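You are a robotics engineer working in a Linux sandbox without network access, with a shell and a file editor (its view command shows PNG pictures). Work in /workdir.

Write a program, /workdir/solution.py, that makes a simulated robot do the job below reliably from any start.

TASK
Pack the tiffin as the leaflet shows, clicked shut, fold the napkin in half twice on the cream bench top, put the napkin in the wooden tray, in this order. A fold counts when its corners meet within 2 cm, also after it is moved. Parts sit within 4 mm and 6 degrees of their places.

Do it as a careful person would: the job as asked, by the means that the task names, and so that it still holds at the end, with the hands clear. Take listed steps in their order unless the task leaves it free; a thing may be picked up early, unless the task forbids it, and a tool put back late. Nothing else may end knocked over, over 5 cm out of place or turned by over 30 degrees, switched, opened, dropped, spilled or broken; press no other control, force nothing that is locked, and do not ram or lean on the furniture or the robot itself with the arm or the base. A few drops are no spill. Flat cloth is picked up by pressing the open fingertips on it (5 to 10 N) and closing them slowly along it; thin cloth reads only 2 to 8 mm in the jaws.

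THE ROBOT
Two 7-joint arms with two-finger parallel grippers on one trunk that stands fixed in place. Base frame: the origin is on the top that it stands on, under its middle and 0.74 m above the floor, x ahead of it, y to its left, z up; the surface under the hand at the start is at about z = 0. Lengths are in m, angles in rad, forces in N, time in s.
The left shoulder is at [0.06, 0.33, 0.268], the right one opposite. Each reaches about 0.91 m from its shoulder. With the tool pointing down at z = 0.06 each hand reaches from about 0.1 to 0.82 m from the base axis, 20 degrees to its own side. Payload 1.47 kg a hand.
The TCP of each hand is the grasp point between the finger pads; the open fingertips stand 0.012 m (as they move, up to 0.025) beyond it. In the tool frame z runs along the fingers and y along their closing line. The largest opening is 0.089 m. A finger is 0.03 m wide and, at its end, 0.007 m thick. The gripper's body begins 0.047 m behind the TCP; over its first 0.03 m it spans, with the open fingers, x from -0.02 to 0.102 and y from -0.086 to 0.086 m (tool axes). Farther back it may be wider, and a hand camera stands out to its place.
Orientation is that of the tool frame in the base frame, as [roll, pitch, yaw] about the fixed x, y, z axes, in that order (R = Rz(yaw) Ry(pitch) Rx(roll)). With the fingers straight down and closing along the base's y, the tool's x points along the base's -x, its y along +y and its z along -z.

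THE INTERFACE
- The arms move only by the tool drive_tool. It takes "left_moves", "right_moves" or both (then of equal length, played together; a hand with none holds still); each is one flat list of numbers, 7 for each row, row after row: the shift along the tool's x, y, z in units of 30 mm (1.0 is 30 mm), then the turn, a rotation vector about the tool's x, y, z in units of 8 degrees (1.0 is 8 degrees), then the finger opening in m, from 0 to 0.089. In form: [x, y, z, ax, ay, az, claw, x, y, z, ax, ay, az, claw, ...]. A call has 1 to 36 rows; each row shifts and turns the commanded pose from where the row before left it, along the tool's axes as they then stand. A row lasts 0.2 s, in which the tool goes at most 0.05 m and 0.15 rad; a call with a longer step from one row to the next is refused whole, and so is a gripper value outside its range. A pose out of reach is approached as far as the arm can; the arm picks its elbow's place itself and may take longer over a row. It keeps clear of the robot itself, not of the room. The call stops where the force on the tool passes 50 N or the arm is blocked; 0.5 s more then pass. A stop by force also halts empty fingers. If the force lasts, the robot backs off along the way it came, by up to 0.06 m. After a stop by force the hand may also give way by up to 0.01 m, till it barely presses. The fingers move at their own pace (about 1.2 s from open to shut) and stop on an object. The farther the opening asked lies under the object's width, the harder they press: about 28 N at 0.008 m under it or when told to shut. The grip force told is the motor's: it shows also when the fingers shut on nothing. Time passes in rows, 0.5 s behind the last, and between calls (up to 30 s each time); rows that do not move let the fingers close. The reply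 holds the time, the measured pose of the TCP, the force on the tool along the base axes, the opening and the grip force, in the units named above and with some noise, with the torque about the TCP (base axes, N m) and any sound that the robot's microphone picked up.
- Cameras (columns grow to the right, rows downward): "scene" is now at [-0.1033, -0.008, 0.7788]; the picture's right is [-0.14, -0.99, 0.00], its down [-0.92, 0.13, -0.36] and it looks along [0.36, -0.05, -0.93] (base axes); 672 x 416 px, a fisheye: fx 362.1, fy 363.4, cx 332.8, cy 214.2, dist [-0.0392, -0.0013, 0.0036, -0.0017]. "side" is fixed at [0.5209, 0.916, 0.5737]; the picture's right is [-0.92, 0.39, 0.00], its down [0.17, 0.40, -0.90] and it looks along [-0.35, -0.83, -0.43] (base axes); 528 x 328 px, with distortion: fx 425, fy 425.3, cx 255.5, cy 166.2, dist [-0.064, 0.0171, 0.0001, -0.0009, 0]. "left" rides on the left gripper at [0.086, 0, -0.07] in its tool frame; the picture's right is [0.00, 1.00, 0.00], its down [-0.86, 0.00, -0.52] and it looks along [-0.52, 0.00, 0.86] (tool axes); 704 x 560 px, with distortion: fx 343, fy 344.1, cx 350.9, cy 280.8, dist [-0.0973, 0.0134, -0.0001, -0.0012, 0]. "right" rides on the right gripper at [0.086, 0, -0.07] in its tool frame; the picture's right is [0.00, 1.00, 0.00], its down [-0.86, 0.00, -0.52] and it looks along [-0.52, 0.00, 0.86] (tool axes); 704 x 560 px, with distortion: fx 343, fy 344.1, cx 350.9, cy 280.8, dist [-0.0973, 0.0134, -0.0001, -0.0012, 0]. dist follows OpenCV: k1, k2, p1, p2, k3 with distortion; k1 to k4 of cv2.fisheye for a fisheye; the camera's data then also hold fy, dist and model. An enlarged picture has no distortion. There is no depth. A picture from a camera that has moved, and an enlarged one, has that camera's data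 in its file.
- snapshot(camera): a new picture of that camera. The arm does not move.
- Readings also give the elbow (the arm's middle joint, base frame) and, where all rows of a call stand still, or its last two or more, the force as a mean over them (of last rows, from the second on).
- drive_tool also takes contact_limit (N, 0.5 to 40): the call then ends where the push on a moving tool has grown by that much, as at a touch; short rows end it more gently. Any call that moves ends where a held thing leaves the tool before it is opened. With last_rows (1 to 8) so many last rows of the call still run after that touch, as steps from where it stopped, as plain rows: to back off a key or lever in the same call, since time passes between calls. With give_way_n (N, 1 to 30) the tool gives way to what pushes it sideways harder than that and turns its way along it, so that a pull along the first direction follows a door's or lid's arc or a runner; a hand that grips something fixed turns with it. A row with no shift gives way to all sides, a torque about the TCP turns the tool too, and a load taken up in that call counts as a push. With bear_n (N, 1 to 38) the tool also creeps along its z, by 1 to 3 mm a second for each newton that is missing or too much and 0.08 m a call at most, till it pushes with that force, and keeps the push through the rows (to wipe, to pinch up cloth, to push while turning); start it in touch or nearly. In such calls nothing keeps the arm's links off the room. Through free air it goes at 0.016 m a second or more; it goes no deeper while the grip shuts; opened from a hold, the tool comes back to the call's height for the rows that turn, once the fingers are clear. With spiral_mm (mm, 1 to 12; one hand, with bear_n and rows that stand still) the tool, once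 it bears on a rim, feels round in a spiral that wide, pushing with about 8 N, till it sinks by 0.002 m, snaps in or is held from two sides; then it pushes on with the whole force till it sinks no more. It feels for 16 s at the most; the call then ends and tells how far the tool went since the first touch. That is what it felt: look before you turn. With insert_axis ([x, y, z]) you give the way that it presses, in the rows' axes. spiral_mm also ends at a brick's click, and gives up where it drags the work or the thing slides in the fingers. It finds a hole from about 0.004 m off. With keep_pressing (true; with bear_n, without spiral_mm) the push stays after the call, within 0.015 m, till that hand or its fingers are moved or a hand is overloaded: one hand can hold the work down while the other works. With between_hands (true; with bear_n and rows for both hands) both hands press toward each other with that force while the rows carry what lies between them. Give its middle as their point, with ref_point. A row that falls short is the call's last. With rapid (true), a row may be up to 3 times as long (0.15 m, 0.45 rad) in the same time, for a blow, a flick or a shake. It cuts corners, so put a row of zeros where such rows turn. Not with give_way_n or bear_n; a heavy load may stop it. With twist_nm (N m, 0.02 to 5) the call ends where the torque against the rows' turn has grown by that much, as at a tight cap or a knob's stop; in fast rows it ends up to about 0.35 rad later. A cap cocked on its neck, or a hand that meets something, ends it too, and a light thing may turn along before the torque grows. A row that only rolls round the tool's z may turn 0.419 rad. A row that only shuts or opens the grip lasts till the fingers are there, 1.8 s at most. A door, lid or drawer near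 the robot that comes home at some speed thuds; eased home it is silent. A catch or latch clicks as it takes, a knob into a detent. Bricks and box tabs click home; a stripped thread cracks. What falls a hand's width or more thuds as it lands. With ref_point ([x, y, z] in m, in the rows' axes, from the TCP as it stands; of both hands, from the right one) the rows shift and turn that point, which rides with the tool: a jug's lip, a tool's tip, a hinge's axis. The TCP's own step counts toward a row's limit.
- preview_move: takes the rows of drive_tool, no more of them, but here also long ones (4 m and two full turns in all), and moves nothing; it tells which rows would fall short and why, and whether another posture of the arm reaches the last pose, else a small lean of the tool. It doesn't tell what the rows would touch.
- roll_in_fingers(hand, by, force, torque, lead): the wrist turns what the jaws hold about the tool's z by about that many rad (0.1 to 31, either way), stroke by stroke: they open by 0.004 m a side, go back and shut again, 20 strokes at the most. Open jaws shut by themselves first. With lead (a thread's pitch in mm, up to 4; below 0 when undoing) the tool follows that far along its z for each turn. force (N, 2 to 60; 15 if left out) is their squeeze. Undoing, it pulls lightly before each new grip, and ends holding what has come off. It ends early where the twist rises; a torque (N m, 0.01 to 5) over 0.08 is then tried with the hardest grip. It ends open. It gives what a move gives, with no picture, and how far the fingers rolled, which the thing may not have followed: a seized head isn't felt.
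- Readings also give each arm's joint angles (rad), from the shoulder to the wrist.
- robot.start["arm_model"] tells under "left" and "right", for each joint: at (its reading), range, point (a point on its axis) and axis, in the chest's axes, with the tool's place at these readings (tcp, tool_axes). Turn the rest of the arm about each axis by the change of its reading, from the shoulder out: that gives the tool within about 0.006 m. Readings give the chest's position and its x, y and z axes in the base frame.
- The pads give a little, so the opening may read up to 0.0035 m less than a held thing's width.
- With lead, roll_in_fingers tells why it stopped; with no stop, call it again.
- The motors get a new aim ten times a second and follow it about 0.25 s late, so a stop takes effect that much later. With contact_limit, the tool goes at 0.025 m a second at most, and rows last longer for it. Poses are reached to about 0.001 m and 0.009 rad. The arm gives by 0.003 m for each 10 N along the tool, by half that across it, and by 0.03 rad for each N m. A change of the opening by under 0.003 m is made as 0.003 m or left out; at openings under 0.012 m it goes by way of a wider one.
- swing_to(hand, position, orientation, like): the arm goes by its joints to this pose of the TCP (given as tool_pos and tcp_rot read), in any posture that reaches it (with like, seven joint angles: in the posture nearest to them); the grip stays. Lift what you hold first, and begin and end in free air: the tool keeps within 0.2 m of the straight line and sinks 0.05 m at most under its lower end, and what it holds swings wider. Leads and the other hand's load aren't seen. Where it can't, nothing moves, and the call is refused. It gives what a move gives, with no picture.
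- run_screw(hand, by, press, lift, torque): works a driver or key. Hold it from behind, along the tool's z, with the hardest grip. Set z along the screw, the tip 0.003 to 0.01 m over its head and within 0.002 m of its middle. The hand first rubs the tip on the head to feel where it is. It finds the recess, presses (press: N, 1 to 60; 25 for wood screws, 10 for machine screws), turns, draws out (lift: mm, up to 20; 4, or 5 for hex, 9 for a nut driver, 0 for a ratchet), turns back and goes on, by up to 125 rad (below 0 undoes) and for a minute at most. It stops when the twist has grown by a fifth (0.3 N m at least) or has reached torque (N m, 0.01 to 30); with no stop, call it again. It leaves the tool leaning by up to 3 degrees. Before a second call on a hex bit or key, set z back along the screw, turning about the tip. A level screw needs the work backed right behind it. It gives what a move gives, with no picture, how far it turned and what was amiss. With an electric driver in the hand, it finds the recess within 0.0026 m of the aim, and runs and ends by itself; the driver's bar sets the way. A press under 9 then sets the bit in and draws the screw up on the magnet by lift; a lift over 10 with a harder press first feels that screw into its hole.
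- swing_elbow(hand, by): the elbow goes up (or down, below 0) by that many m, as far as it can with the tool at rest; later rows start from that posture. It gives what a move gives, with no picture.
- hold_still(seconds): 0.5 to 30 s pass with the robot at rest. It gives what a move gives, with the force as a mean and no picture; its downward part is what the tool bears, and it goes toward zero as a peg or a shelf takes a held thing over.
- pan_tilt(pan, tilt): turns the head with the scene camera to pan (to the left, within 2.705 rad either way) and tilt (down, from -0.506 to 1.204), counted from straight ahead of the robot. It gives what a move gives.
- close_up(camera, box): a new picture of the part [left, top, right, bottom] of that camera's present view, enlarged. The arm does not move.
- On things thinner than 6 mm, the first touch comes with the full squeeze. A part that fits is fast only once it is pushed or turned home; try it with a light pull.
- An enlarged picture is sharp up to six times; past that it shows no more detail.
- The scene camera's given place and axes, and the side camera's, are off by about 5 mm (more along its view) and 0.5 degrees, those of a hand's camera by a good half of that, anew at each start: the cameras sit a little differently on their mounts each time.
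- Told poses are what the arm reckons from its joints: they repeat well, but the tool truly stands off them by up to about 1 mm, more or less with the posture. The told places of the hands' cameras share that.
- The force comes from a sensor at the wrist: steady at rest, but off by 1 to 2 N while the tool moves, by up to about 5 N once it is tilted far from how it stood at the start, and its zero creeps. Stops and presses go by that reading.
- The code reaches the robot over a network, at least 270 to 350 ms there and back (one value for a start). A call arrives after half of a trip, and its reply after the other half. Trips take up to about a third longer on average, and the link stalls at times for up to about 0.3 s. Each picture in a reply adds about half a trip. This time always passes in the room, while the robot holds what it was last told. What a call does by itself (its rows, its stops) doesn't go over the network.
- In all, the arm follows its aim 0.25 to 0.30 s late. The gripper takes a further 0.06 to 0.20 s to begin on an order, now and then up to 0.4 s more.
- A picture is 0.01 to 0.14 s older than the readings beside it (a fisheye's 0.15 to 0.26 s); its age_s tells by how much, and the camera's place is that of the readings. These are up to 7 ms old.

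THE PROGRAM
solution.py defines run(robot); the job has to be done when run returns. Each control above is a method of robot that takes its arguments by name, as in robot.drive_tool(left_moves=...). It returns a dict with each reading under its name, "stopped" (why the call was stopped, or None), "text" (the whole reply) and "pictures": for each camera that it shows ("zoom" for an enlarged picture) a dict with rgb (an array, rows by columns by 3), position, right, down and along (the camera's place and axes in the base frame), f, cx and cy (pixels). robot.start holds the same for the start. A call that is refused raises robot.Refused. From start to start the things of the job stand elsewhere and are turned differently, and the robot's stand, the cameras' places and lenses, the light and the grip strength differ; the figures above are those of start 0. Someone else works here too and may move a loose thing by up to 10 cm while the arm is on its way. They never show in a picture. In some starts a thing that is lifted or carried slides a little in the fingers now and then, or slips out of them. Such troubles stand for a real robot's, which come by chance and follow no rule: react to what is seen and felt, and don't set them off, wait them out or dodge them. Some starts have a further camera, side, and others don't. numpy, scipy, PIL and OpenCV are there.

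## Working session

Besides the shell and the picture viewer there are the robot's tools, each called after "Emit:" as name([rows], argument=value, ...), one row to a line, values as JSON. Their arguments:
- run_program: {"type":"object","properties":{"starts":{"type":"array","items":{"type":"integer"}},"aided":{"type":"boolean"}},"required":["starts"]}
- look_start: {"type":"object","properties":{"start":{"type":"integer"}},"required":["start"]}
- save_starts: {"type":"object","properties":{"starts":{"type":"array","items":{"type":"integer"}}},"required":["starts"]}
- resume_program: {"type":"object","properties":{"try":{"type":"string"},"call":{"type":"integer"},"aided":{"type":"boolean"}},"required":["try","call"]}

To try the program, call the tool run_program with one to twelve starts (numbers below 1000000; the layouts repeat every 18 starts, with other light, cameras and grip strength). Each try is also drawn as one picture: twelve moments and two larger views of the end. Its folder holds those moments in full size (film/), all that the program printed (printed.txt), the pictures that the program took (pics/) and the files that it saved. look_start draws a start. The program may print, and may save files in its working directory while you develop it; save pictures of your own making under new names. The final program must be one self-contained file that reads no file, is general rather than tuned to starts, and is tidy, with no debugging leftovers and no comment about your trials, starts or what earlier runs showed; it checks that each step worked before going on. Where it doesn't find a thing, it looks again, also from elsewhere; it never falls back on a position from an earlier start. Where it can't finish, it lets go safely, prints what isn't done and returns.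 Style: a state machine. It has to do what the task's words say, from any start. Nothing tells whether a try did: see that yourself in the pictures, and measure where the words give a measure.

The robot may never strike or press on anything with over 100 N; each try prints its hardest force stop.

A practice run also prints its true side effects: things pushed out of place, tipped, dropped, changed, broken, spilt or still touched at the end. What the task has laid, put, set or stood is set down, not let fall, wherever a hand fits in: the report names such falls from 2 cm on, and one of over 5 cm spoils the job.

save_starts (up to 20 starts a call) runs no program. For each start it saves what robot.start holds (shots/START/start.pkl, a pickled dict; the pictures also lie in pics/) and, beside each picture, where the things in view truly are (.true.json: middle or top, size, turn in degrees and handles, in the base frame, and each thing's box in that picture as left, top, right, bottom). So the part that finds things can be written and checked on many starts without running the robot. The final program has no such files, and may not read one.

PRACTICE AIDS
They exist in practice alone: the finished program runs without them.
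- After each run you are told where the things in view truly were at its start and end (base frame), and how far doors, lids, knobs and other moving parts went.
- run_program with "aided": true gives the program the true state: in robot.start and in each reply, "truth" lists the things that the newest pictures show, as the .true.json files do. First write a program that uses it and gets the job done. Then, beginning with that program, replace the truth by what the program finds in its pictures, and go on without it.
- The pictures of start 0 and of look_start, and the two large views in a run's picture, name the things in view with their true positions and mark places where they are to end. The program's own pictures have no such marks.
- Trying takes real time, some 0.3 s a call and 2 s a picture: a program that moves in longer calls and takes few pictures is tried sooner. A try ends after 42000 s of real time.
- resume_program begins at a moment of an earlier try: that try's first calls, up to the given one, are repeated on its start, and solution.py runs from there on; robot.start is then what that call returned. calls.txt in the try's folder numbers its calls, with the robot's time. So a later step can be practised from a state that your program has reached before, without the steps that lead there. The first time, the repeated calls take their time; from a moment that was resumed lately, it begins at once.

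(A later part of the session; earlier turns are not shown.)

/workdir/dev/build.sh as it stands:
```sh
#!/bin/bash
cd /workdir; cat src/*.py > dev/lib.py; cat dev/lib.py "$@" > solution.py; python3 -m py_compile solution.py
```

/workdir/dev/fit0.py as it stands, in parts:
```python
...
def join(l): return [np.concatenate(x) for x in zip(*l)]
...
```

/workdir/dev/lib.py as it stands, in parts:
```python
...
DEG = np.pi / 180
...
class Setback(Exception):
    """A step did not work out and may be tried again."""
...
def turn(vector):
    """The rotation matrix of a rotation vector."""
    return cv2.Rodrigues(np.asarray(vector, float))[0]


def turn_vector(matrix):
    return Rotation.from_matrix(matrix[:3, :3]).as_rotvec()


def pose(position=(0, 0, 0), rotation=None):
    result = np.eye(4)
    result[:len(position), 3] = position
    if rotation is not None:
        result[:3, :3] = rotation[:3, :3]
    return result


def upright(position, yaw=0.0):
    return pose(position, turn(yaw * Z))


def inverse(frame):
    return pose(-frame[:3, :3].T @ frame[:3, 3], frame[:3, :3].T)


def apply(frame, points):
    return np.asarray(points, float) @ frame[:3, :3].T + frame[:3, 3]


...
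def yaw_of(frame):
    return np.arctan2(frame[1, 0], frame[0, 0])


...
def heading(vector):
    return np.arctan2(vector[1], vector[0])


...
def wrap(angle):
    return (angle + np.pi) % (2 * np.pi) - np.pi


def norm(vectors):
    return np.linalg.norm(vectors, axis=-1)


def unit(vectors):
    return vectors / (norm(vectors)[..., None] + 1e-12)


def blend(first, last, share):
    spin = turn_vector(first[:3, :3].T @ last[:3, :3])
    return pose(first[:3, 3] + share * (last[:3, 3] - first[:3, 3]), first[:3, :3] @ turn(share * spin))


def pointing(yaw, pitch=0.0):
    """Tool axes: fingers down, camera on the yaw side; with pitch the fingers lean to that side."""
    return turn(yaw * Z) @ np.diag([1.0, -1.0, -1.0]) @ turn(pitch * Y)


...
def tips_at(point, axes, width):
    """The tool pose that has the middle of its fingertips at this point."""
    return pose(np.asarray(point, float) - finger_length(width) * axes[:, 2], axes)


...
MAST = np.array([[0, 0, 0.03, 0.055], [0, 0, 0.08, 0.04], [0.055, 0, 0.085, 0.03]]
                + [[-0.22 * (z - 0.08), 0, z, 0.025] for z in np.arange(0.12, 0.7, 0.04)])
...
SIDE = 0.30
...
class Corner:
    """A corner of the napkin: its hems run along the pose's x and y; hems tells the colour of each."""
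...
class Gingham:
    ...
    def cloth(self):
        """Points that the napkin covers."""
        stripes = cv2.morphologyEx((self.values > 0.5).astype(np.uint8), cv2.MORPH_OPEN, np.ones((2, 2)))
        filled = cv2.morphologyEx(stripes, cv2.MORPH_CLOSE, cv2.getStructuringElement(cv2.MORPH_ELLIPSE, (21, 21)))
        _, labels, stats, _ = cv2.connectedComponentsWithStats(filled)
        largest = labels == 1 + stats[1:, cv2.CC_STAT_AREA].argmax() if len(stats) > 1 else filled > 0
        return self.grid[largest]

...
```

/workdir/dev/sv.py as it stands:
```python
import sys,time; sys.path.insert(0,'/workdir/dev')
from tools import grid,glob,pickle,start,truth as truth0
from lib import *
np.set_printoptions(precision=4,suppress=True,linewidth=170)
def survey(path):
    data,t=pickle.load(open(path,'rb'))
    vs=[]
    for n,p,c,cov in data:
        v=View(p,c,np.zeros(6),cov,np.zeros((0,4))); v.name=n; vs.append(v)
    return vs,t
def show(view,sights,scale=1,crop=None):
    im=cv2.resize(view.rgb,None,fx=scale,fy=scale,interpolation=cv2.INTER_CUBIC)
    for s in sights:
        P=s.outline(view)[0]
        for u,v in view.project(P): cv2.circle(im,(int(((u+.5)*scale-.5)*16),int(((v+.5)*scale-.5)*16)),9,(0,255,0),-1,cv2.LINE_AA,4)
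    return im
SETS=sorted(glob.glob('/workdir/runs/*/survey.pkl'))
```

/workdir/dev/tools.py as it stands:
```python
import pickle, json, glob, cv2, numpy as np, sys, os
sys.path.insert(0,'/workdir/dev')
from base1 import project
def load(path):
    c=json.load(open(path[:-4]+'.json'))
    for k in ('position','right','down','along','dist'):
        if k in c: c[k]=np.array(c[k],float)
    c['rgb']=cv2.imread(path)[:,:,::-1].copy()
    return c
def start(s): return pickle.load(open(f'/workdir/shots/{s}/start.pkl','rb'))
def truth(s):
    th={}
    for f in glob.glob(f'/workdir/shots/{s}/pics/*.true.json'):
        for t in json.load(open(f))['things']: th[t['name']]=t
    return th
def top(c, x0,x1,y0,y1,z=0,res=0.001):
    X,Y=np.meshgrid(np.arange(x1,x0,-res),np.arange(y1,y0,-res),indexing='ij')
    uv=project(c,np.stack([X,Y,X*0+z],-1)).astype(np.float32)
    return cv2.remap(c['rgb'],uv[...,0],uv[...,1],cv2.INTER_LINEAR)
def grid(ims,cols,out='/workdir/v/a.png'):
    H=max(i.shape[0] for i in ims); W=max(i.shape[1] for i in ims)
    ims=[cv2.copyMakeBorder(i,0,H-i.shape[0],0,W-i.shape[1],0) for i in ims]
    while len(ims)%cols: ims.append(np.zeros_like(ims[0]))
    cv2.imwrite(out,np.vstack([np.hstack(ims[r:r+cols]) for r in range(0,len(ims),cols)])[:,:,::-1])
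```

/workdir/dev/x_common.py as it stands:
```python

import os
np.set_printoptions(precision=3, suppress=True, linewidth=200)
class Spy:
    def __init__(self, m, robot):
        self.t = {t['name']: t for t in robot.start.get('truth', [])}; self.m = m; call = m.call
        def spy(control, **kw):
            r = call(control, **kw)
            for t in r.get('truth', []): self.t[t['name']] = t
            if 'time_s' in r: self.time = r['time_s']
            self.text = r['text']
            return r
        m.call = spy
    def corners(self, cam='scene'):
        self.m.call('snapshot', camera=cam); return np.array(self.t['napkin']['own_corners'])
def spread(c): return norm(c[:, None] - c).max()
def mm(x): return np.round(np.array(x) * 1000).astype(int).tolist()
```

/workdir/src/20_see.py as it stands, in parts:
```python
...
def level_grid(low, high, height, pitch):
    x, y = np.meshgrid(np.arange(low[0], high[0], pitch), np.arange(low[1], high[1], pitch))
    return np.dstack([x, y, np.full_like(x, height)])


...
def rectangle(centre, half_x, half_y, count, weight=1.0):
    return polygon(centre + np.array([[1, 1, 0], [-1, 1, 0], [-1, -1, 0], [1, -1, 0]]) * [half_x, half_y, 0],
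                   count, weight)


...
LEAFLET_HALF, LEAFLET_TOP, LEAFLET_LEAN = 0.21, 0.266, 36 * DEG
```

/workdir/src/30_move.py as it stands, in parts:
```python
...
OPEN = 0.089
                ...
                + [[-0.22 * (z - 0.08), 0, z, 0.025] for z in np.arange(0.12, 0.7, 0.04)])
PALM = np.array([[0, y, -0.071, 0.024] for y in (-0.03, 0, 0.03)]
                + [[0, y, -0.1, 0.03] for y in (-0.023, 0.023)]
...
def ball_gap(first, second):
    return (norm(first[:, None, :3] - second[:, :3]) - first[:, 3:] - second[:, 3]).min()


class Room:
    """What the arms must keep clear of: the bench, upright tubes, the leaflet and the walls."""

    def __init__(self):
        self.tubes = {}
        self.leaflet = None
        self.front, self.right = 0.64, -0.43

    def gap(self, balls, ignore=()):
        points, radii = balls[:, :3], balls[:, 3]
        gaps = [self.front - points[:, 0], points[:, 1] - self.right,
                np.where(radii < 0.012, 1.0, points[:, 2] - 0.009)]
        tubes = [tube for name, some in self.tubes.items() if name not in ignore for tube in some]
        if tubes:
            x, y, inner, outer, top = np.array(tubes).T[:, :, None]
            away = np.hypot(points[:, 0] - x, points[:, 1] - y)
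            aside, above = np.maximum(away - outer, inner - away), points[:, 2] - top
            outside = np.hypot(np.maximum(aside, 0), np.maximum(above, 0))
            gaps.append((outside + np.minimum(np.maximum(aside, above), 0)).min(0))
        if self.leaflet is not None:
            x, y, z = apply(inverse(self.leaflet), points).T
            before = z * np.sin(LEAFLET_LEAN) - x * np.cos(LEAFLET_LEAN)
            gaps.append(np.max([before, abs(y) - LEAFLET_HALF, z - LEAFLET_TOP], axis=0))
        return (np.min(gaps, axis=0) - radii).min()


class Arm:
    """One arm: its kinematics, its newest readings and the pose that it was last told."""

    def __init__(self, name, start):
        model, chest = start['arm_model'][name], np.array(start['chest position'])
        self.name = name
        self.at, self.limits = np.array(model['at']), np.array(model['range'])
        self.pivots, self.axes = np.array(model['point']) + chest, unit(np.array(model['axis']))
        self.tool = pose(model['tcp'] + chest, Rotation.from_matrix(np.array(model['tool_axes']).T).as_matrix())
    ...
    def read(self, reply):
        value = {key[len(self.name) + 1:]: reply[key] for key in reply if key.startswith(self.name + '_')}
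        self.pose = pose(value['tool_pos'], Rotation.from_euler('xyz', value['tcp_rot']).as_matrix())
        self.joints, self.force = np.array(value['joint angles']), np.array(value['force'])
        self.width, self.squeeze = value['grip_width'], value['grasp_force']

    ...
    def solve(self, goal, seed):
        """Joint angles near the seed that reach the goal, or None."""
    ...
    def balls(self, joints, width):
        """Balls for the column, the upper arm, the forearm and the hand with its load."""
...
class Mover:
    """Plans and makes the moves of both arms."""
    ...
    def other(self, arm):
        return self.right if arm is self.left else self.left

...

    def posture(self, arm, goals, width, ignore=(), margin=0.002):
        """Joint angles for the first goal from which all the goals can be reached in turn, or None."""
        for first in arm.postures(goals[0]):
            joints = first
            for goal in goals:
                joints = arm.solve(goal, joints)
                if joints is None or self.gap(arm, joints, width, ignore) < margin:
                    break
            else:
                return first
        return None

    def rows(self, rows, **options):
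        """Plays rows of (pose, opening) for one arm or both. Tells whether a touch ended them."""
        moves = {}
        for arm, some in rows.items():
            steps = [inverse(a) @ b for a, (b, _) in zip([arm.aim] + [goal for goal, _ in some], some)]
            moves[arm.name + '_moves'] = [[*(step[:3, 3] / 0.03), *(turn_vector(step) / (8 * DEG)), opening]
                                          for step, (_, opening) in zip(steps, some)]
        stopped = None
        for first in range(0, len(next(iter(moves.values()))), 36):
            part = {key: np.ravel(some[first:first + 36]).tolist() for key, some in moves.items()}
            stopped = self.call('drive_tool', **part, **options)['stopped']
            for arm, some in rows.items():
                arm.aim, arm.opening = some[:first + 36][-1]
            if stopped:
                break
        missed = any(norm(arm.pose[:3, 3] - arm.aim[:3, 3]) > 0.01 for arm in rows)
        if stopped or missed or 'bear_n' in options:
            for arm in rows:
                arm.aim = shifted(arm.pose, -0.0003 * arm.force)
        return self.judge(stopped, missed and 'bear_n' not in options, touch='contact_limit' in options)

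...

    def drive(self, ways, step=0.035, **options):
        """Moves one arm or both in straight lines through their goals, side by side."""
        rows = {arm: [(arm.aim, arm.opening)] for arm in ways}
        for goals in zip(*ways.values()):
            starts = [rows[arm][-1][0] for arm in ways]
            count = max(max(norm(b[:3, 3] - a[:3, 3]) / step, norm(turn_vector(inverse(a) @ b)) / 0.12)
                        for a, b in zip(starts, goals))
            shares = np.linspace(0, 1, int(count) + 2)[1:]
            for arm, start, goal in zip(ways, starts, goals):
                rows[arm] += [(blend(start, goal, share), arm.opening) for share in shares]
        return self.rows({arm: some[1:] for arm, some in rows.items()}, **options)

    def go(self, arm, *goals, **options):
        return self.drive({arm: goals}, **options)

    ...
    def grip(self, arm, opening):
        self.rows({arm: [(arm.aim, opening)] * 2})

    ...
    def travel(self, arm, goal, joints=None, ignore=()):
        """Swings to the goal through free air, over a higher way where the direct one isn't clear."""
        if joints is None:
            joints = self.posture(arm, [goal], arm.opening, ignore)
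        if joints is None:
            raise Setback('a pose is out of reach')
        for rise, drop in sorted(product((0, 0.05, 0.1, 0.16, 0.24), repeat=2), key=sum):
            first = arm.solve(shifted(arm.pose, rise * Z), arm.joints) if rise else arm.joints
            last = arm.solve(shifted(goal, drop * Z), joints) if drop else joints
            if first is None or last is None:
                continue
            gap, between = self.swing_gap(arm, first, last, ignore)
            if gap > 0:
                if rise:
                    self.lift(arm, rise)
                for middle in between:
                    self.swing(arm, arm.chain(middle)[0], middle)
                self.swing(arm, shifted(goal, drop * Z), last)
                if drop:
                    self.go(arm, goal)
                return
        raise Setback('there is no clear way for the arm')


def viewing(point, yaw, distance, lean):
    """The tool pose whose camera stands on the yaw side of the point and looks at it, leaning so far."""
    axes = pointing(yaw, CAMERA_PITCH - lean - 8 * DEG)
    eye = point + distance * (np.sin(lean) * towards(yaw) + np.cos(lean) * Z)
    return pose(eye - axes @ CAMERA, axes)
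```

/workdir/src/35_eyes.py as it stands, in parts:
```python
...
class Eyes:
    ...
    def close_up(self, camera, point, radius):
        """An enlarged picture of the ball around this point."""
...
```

```bash
cd /workdir; python3 - <<'E'
p='/workdir/src/30_move.py'; s=open(p).read()
a=s.index('class Room:'); b=s.index('class Arm:')
s=s[:a]+'''def outside(aside, above):
    """The distance from a body's side and top taken together, below 0 inside it."""
    return np.hypot(np.maximum(aside, 0), np.maximum(above, 0)) + np.minimum(np.maximum(aside, above), 0)


class Room:
    """What the arms must keep clear of: the bench, upright tubes, the tray, the leaflet and the walls."""

    def __init__(self):
        self.tubes = {'stands': [(0, 0, -1, 0.056, 0.012), (0.06, 0.33, -1, 0.065, 0.012),
                                 (0.06, -0.33, -1, 0.065, 0.012)]}
        self.leaflet = self.tray = self.board = None
        self.front, self.right = 0.64, -0.43

    def gaps(self, points, ignore=()):
        gaps = [self.front - points[:, 0], points[:, 1] - self.right]
        tubes = [tube for name, some in self.tubes.items() if name not in ignore for tube in some]
        x, y, inner, outer, top = np.array(tubes).T[:, :, None]
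        away = np.hypot(points[:, 0] - x, points[:, 1] - y)
        gaps.append(outside(np.maximum(away - outer, inner - away), points[:, 2] - top).min(0))
        if self.tray is not None and 'tray' not in ignore:
            x, y, z = abs(apply(inverse(self.tray), points).T)
            beyond = outside(x - TRAY_HALF, y - TRAY_HALF)
            gaps.append(outside(np.maximum(beyond, -beyond - TRAY_WALL), z - TRAY_TOP))
        if self.leaflet is not None:
            x, y, z = apply(inverse(self.leaflet), points).T
            before = z * np.sin(LEAFLET_LEAN) - x * np.cos(LEAFLET_LEAN)
            gaps.append(np.max([before, abs(y) - LEAFLET_HALF, z - LEAFLET_TOP], axis=0))
        return np.min(gaps, axis=0)

    def gap(self, balls, ignore=()):
        over_bench = np.where(balls[:, 3] < 0.012, 1.0, balls[:, 2] - BOARD_TOP)
        return (np.minimum(self.gaps(balls[:, :3], ignore), over_bench) - balls[:, 3]).min()

    def free_top(self, points, ignore=()):
        """How far points on the bench lie from everything that stands on it."""
        gaps = [self.gaps(points * [1, 1, 0], ignore)]
        for name, frame, half in (('tray', self.tray, TRAY_HALF), ('board', self.board, BOARD_HALF)):
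            if frame is not None and name not in ignore:
                gaps.append(outside(*(abs(apply(inverse(frame), points)[:, :2]) - half).T))
        return np.min(gaps, axis=0)


'''+s[b:]
a=s.index('    def posture(self'); b=s.index('    def rows(self')
s=s[:a]+'''    def traces(self, arm, goals, width, ignore=(), margin=0.002, partner=None, seeds=None):
        """Yields the joint angles along a clear way through the goals, for each posture that has one."""
        for joints in arm.postures(goals[0]) if seeds is None else seeds:
            trace = []
            for goal in goals:
                joints = arm.solve(goal, joints)
                if joints is None or self.gap(arm, joints, width, ignore, partner) < margin:
                    break
                trace.append(joints)
            else:
                yield trace

    def posture(self, arm, goals, width, ignore=(), margin=0.002, partner=None):
        """Joint angles for the first goal from which all the goals can be reached in turn, or None."""
        goals = side_by_side({arm: goals}, 0.08, 0.5)[arm]
        return next(self.traces(arm, goals, width, ignore, margin, partner), [None])[0]

    def posture_pair(self, ways, width):
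        """The same for both arms moving side by side."""
        ways, traces = side_by_side(ways, 0.1, 0.6), []
        for arm, goals in ways.items():
            traces.append(list(self.traces(arm, goals, width, partner=NOBODY)))
            if not traces[-1]:
                return None
        for pair in product(*traces):
            if all(ball_gap(*(np.vstack(arm.balls(joints, width)) for arm, joints in zip(ways, both))) > 0.035
                   for both in zip(*pair)):
                return {arm: trace[0] for arm, trace in zip(ways, pair)}
        return None

'''+s[b:]
a=s.index('    def drive(self'); b=s.index('    def go(self')
s=s[:a]+'''    def drive(self, ways, step=0.035, **options):
        """Moves one arm or both in straight lines through their goals, side by side."""
        ways = side_by_side({arm: [arm.aim, *goals] for arm, goals in ways.items()}, step, 0.12)
        return self.rows({arm: [(goal, arm.opening) for goal in goals[1:]] for arm, goals in ways.items()}, **options)

'''+s[b:]
s=s.replace('''def outside(aside''','''def side_by_side(ways, step, angle):
    """The ways cut into equally many short, straight pieces."""
    fine = {arm: [goals[0]] for arm, goals in ways.items()}
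    for goals in list(zip(*ways.values()))[1:]:
        starts = [fine[arm][-1] for arm in ways]
        count = max(max(norm(b[:3, 3] - a[:3, 3]) / step, norm(turn_vector(inverse(a) @ b)) / angle)
                    for a, b in zip(starts, goals))
        for arm, start, goal in zip(ways, starts, goals):
            fine[arm] += [blend(start, goal, share) for share in np.linspace(0, 1, int(count) + 2)[1:]]
    return fine


def outside(aside''',1)
s=s.replace('''PALM = np''','''NOBODY = np.array([[0, 0, 9.0, 0]])
REST = {'left': pose((0.33, 0.48, 0.38), pointing(30 * DEG, 15 * DEG)),
        'right': pose((0.32, -0.31, 0.39), pointing(0, 15 * DEG))}
PALM = np''',1)
s=s.replace('''        raise Setback('there is no clear way for the arm')
''','''        raise Setback('there is no clear way for the arm')

    def rest(self, arm):
        if norm(arm.pose[:3, 3] - REST[arm.name][:3, 3]) > 0.01:
            self.travel(arm, REST[arm.name])

    def resting_body(self, arm):
        return np.vstack(arm.balls(next(arm.postures(REST[arm.name])), OPEN))
''')
open(p,'w').write(s)
p='/workdir/src/20_see.py'; s=open(p).read()
s=s.rstrip('\n')+'''
TRAY_HALF, TRAY_WALL, TRAY_TOP, TRAY_FLOOR = 0.113, 0.008, 0.022, 0.005
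BOARD_HALF, BOARD_TOP = np.array([0.17, 0.125]), 0.009
'''
open(p,'w').write(s)
p='/workdir/src/35_eyes.py'; s=open(p).read()
s=s.rstrip('\n')+'''

    def look_at(self, arm, point, radius, distance=0.3, lean=10 * DEG, yaw=None):
        """Brings the hand's camera over the point and takes an enlarged picture."""
        yaw = yaw_of(arm.pose) if yaw is None else yaw
        for farther, aside in product((0, 0.06), (0, 30, -30, 60, -60, 100, -100, 140, -140, 180)):
            goal = viewing(point, yaw + aside * DEG, distance + farther, lean)
            joints = self.mover.posture(arm, [goal], arm.opening, margin=0.015)
            if joints is not None:
                self.mover.travel(arm, goal, joints)
                return self.close_up(arm.name, point, radius)
        raise Setback('the camera cannot get there')
'''
open(p,'w').write(s)
E
cat > src/60_napkin.py <<'E'

# ------------------------------------------------------ folding the napkin

@dataclass
class Pinch:
    """One finger pins the cloth at the frame's origin; the other sweeps in from the frame's x side."""
    frame: np.ndarray
    side: int
    width: float
    roll: float = 0.0

    def tool(self, width=0.0, height=0.0):
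        rolled = self.frame @ pose((0, 0, height), turn(self.roll * Y))
        return rolled @ tips_at(width / 2 * X, pointing(self.side * np.pi / 2), width)

    def at(self, frame):
        return Pinch(frame, self.side, self.width, self.roll)


# The sheet's frame lies in the middle of the hem that is held, with x across the cloth.
CORNERS = upright((0, -SIDE / 2)), upright((0, SIDE / 2), -np.pi / 2)
DEPTH, INSET = 0.034, 0.02
HANG = [(-0.04, 0.29)]
LAY = [(-0.035, 0.255), (0.08, 0.19), (0.19, 0.13), (0.19, 0.09), (0.12, 0.095)]
END_DEPTH, END_INSET = 0.034, 0.05


def corner_pin(index, along=DEPTH, height=0.0, slack=0.0):
    return upright((along, (2 * index - 1) * (SIDE / 2 - INSET - slack), height), np.pi)


def end_pin(end, inset=END_INSET, depth=END_DEPTH):
    return upright((inset, end * (SIDE / 2 - depth)), end * np.pi / 2)


class Folder:
    """Spreads the napkin, folds it and carries it."""

    def __init__(self, mover, eyes):
        self.mover, self.eyes, self.room = mover, eyes, mover.room
        self.arms = mover.left, mover.right

    def pinch(self, arm, pinch, force=7):
        self.mover.grip(arm, pinch.width)
        self.mover.go(arm, pinch.tool(pinch.width, 0.03), pinch.tool(pinch.width, 0.005), step=0.015)
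        widths = [pinch.width] * 4 + list(np.linspace(pinch.width, 0.012, int(pinch.width / 0.0055))[1:]) + [0.0]
        self.mover.rows({arm: [(pinch.tool(width, 0.005), width) for width in widths]}, bear_n=force)
        self.mover.rows({arm: [(pinch.tool(0, 0.006), 0.0)] * 3})
        return arm.width

    def smooth_out(self, pinches, force=4):
        """Opens the fingers on the cloth, so that one holds it and the other strokes its hem flat."""
        self.mover.drive({arm: [pinch.tool(0, 0.004)] for arm, pinch in pinches.items()}, step=0.01)
        widths = [0, 0, 0, 0.012, 0.018, 0.024, 0.03, 0.036, 0.042, 0.042]
        self.mover.rows({arm: [(pinch.tool(width, 0.004), width) for width in widths]
                         for arm, pinch in pinches.items()}, bear_n=force)
        self.mover.drive({arm: [pinch.tool(arm.opening, 0.08)] for arm, pinch in pinches.items()}, step=0.02)

    def sites(self):
        """Frames at which the once folded sheet has room on the bench, the roomiest first."""
        outline = rectangle(np.array([0.075, 0, 0]), 0.085, SIDE / 2, 6)[:, :3]
        found = []
        for yaw in np.arange(0, 360, 10) * DEG:
            origins = level_grid((0.14, -0.5), (0.5, 0.4), 0, 0.015).reshape(-1, 3)
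            points = origins[:, None] + apply(upright((), yaw), np.vstack([outline, (outline + 0.075 * X) / 2]))
            room = self.room.free_top(points.reshape(-1, 3)).reshape(len(origins), -1).min(1)
            found += [(free, upright(origin, yaw)) for free, origin in zip(room, origins) if free > 0.0]
        return found

    def plan_first_fold(self, corners):
        """The place for the fold, and for each corner its arm, its pinch and the posture to start from."""
        across = unit(corners[1].pose[:3, 3] - corners[0].pose[:3, 3])
        middle = (corners[1].pose[:3, 3] + corners[0].pose[:3, 3]) / 2

        def merit(site):
            free, frame = site
            away = norm(apply(frame, 0.075 * X) - middle)
            return min(free, 0.035) - 0.05 * away - 0.006 * abs(wrap(heading(frame[:3, 1]) - heading(across))) ** 2

        tried = []
        for _, site in sorted(self.sites(), key=merit, reverse=True):
            if any(abs(site - other).max() < 0.2 and norm(site[:3, 3] - other[:3, 3]) < 0.025 for other in tried):
                continue
            tried.append(site)
            for arms, sides in product((self.arms, self.arms[::-1]), ((1, 1), (-1, -1), (1, -1))):
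                pinches = [Pinch(corners[i].pose @ inverse(CORNERS[i]) @ corner_pin(i), sides[i], 0.03) for i in (0, 1)]
                ways = {arms[i]: [pinch.tool(pinch.width, 0.1), pinch.tool(pinch.width), pinch.tool(0, 0.15)]
                        + [pinch.at(site @ corner_pin(i, *point)).tool() for point in HANG + LAY[2:4] + [(DEPTH, 0)]]
                        for i, pinch in enumerate(pinches)}
                postures = self.mover.posture_pair(ways, 0.035)
                if postures and self.plan_second_fold(site):
                    return site, [(arm, pinch, postures[arm]) for arm, pinch in zip(arms, pinches)]
            if len(tried) > 40:
                break
        raise Setback('there is no room to fold the napkin')

    def plan_second_fold(self, sheet):
        for arm, end, side in product(self.arms[::-1], (1, -1), (1, -1)):
            pinch = Pinch(sheet @ end_pin(end), side, END_DEPTH + 0.008)
            landing = pinch.at(pinch.frame @ pose((2 * END_DEPTH - SIDE, 0, 0)))
            goals = [pinch.tool(pinch.width, 0.1), pinch.tool(pinch.width), landing.tool(0, 0.1), landing.tool()]
            joints = self.mover.posture(arm, goals, pinch.width, partner=self.mover.resting_body(self.mover.other(arm)))
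            if joints is not None:
                return arm, end, pinch, joints
        return None
E
cat >> dev/x_common.py <<'E'
START = int(os.getcwd().split('start')[-1]) if 'start' in os.getcwd() else 0
def room_from_truth(room, t, packed=True):
    k = t['tiffin carrier']; C = upright([*k['centre'][:2], 0], k['yaw']*DEG) @ pose([-0.011, 0.022, 0])
    f = lambda x, y: tuple(apply(C, [x, y, 0])[:2])
    room.tubes['carrier'] = [(*f(0, 0), -1, 0.06, 0.185), (*f(0, -0.0785), -1, 0.023, 0.045), (*f(0.0744, 0), -1, 0.015, 0.125)]
    k = t['wooden tray']; room.tray = upright([*k['centre'][:2], 0], k['yaw']*DEG)
    k = t['yellow chopping board']; room.board = upright([*k['centre'][:2], 0], (k['yaw']+90)*DEG)
    k = t['leaflet']; room.leaflet = upright([*k['centre'][:2], 0], (k['yaw']+90)*DEG) @ pose([-0.0965, 0, 0])
    room.right = t['cream bench top']['top'][1] - 0.6; room.front = t['cream bench top']['top'][0] + 0.38
    return C
E
dev/build.sh dev/x_common.py; cd dev; cat > t6.py <<'E'
from sv import *
exec(open('x_common.py').read())
class Rb: pass
for s in range(18):
    rb=Rb(); rb.start=start(s); t=truth0(s); m=Mover(rb)
    try: C=room_from_truth(m.room,t)
    except KeyError as e: print(s,'missing',e); continue
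    f=Folder(m,None); K=np.array(t['napkin']['own_corners'])*[1,1,0]+[-0.09,-0.07,0]
    cs=[Corner(upright(K[2],-97*DEG),None,1),Corner(upright(K[3],113*DEG),None,1)]
    t0=time.time()
    try:
        site,pl=f.plan_first_fold(cs); r=f.plan_second_fold(site)
        print(s,mm(site[:2,3]),round(yaw_of(site)/DEG),[(a.name,p.side) for a,p,j in pl],r[0].name,r[1],r[2].side,'free',mm(m.room.free_top(apply(site,rectangle(np.array([0.075,0,0]),0.075,0.15,9)[:,:3])).min()),round(time.time()-t0,1))
    except Setback as e: print(s,e,round(time.time()-t0,1))
E
python3 t6.py
```

```text
0 missing 'wooden tray'
1 missing 'wooden tray'
2 missing 'wooden tray'
3 missing 'wooden tray'
4 missing 'wooden tray'
5 missing 'wooden tray'
6 missing 'wooden tray'
7 missing 'wooden tray'
8 missing 'wooden tray'
9 missing 'wooden tray'
10 missing 'wooden tray'
11 missing 'wooden tray'
12 missing 'wooden tray'
13 missing 'wooden tray'
14 missing 'wooden tray'
15 missing 'wooden tray'
16 missing 'wooden tray'
17 missing 'yellow chopping board'
```

```bash
cd /workdir/dev; python3 - <<'E'
from tools import *
for s in range(18):
    t=truth(s); print(s,[k for k in ('napkin tray','yellow chopping board','leaflet','cream bench top') if k not in t],end='; ')
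print(truth(0)['yellow chopping board'],truth(17).keys())
E
python3 - <<'E'
p='/workdir/dev/x_common.py'; s=open(p).read()
s=s.replace("k = t['wooden tray']; room.tray = upright([*k['centre'][:2], 0]","k = t['napkin tray']; room.tray = upright([*k['top'][:2], 0]")
s=s.replace("k = t['yellow chopping board'];","k = t.get('yellow chopping board', {'centre': [0.3, 0.525], 'yaw': -90});")
open(p,'w').write(s)
E
python3 t6.py
```

```text
0 []; 1 []; 2 ['yellow chopping board']; 3 ['yellow chopping board']; 4 []; 5 ['yellow chopping board']; 6 []; 7 ['yellow chopping board']; 8 ['yellow chopping board']; 9 ['yellow chopping board']; 10 []; 11 []; 12 []; 13 ['yellow chopping board']; 14 ['yellow chopping board']; 15 ['yellow chopping board']; 16 ['yellow chopping board']; 17 ['yellow chopping board']; {'name': 'yellow chopping board', 'centre': [0.352, 0.175, 0.023], 'size': [0.25, 0.34, 0.045], 'yaw': -90.0, 'tilt': 0, 'foot_top_z': [0.0, 0.045], 'box': [261, -31, 590, 246]} dict_keys(['tiffin carrier', 'yellow tin', 'green tin', 'red tin', 'pickle pot', 'steel cover', 'tiffin spoon', 'salt pot', 'pickle lid', 'carrying handle', 'salt lid', 'napkin', 'cream bench top', 'napkin tray', 'leaflet', 'wooden tray'])
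0 there is no room to fold the napkin 12.3
1 [335, -80] -100 [('left', -1), ('right', -1)] right 1 -1 free 18 10.7
2 [305, 85] -110 [('left', -1), ('right', -1)] right 1 1 free 10 7.2
3 [290, 85] -90 [('left', -1), ('right', -1)] right 1 -1 free 42 0.9
4 there is no room to fold the napkin 16.5
5 there is no room to fold the napkin 3.2
6 there is no room to fold the napkin 10.4
7 [305, 85] -100 [('left', -1), ('right', -1)] right 1 1 free 40 1.3
8 [275, 115] -100 [('left', -1), ('right', -1)] left 1 -1 free 46 1.3
9 [305, 85] -110 [('left', -1), ('right', -1)] right 1 1 free 37 1.1
10 [320, -95] -140 [('left', -1), ('right', -1)] right 1 -1 free 13 12.2
11 there is no room to fold the napkin 17.6
12 [320, -95] -140 [('left', -1), ('right', -1)] right 1 -1 free 33 5.1
13 [320, 85] -110 [('left', 1), ('right', 1)] right 1 1 free 38 0.9
14 there is no room to fold the napkin 13.9
15 there is no room to fold the napkin 13.9
16 [320, 70] -110 [('left', 1), ('right', -1)] right 1 1 free 18 6.8
17 [260, 130] -90 [('left', -1), ('right', -1)] right 1 -1 free 38 1.1
```

```bash
cd /workdir/dev; cat >> x_common.py <<'E'
def why(m, arm, goals, width, ignore=(), partner=NOBODY):
    goals = side_by_side({arm: goals}, 0.1, 0.6)[arm]; out = []
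    for joints in arm.postures(goals[0]):
        for n, g in enumerate(goals):
            j = arm.solve(g, joints)
            if j is None: out.append(f'ik@{n}/{len(goals)} {np.round(joints, 1)}'); break
            joints = j; column, upper, fore, hand = arm.balls(j, width); links = np.vstack([upper, fore])
            terms = dict(hand=m.room.gap(hand, ignore), links=m.room.gap(links) - 0.01, self=ball_gap(hand, np.vstack([column, upper, MAST])) - 0.012, mast=ball_gap(links, MAST) - 0.015, fore=ball_gap(fore, column) + 0.01, partner=ball_gap(np.vstack([links, hand]), partner) - 0.03)
            k = min(terms, key=terms.get)
            if terms[k] < 0.002: out.append(f'{k}{mm(terms[k])}@{n}/{len(goals)}'); break
        else: return 'ok'
    return ','.join(out) or 'no posture'
E
cat > t7.py <<'E'
from sv import *
exec(open('x_common.py').read())
class Rb: pass
for s in (0,4,5,6,11,14,15):
    rb=Rb(); rb.start=start(s); t=truth0(s); m=Mover(rb); C=room_from_truth(m.room,t); f=Folder(m,None)
    S=[x for x in f.sites() if -170<yaw_of(x[1])/DEG<-20]; S.sort(key=lambda x:-x[0]); print(s,len(S),mm(C[:2,3]),mm(m.room.tray[:2,3]))
    seen=[]
    for free,site in S:
        if any(abs(yaw_of(site)-y)<0.3 for y in seen): continue
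        seen.append(yaw_of(site))
        ways={a:[Pinch(site@corner_pin(i,*p),-1,0.03).tool() for p in HANG+LAY[2:4]+[(DEPTH,0)]] for i,a in enumerate(f.arms)}
        print('   ',mm(free),mm(site[:2,3]),round(yaw_of(site)/DEG),[why(m,a,w,0.035) for a,w in ways.items()],m.posture_pair(ways,0.035) is not None,f.plan_second_fold(site) is not None)
        if len(seen)>2: break
E
python3 t7.py
```

```text
0 318 [346, -77] [311, -555]
    26 [215, -125] -140 ['mast-37@3/7,mast0@2/7,mast-47@3/7', 'ik@3/7 [ 0.3 -1.3 -0.1  2.9 -0.1  1.5  1.1],ik@3/7 [-0.4 -1.4  0.4  2.9  0.4  1.6  0.6],ik@3/7 [ 1.  -1.5 -0.5  2.9 -0.5  1.7  1.7]'] False False
    25 [305, -200] -90 ['ik@3/7 [ 1.4  0.7  0.   1.1 -0.   1.3  1.4],ik@3/7 [ 1.   0.8  0.6  1.1 -0.4  1.4  1.6],ik@3/7 [ 1.7  0.8 -0.6  1.1  0.4  1.4  1.2]', 'ok'] False False
    19 [335, -230] -120 ['ok', 'ok'] False False
4 520 [304, 16] [312, -454]
    53 [245, -95] -110 ['ok', 'ok'] False True
    37 [290, -110] -90 ['ok', 'ok'] False True
    37 [260, -95] -130 ['ok', 'ik@4/7 [ 0.1 -1.2 -0.1  3.  -0.1  1.3  0.8],ik@4/7 [-0.4 -1.3  0.5  3.   0.5  1.4  0.3],ik@4/7 [ 0.7 -1.3 -0.6  3.  -0.6  1.5  1.3]'] False False
5 253 [295, 193] [326, -224]
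    23 [215, 130] -140 ['ik@5/7 [ 1.6 -0.8  0.4  3.   0.3  0.9  0.8],self-11@0/7,ik@5/7 [ 2.1 -0.7 -0.2  3.  -0.2  0.9  1.1]', 'links-22@2/7,links-27@3/7,links0@1/7'] False False
    22 [230, 70] -80 ['self-19@6/7,self-19@6/7,self-19@6/7', 'ok'] False False
    16 [245, 85] -100 ['self-10@5/7,self-10@5/7,self-10@5/7', 'ok'] False False
6 410 [310, -97] [260, -611]
    24 [275, -200] -140 ['ok', 'ik@4/7 [-0.5 -1.2 -0.1  3.  -0.1  1.3  0.4],mast-17@3/7,ik@4/7 [ 0.2 -1.4 -0.7  3.  -0.7  1.5  1. ]'] False False
    21 [305, -305] -100 ['ik@2/7 [ 1.4  0.7  0.   0.9 -0.   1.5  1.2],ik@2/7 [ 1.1  0.8  0.6  0.9 -0.4  1.6  1.4],ik@2/7 [ 1.7  0.8 -0.6  0.9  0.4  1.6  1.1]', 'ok'] False False
    19 [275, -200] -80 ['ik@3/7 [ 1.4  0.8 -0.   0.9  0.   1.4  1.6],ik@3/7 [ 1.1  0.9  0.6  0.9 -0.4  1.5  1.8],ik@3/7 [ 1.7  0.9 -0.6  0.9  0.4  1.5  1.4]', 'ok'] False False
11 619 [316, 36] [307, -456]
    44 [245, -95] -120 ['self-2@6/7,self-2@6/7,mast0@4/7', 'ok'] False False
    42 [305, -125] -90 ['ok', 'ok'] False True
    37 [275, -125] -70 ['ok', 'ok'] False False
14 482 [338, 208] [308, -240]
    46 [230, 130] -140 ['ik@5/7 [ 1.5 -0.8  0.3  3.   0.3  0.9  0.7],self-4@0/7,ik@5/7 [ 2.  -0.8 -0.2  3.  -0.2  0.9  1.1]', 'links-14@2/7,links-15@3/7,links-51@2/7'] False False
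    35 [230, 100] -160 ['ik@4/7 [ 1.6 -1.2  0.3  3.   0.3  1.3  0.4],self-26@1/7,ik@4/7 [ 2.1 -1.2 -0.3  3.  -0.3  1.3  0.9]', 'links-12@1/7,links-1@2/7,links-50@1/7'] False False
    34 [245, 70] -90 ['self-5@6/7,self-5@6/7,self-5@6/7', 'ok'] False False
15 436 [340, 227] [313, -199]
    40 [260, 145] -150 ['ik@4/7 [ 1.4 -1.3  0.4  3.   0.4  1.4  0.4],self-41@1/7,ik@4/7 [ 2.  -1.2 -0.2  3.1 -0.2  1.3  0.9]', 'links-3@2/7,links-5@3/7,links-35@2/7'] False False
    38 [245, 160] -120 ['self-12@3/7,self-13@0/7,self-12@3/7', 'ok'] False False
    36 [230, 100] -80 ['self-6@6/7,self-6@6/7,self-6@6/7', 'ok'] False False
```

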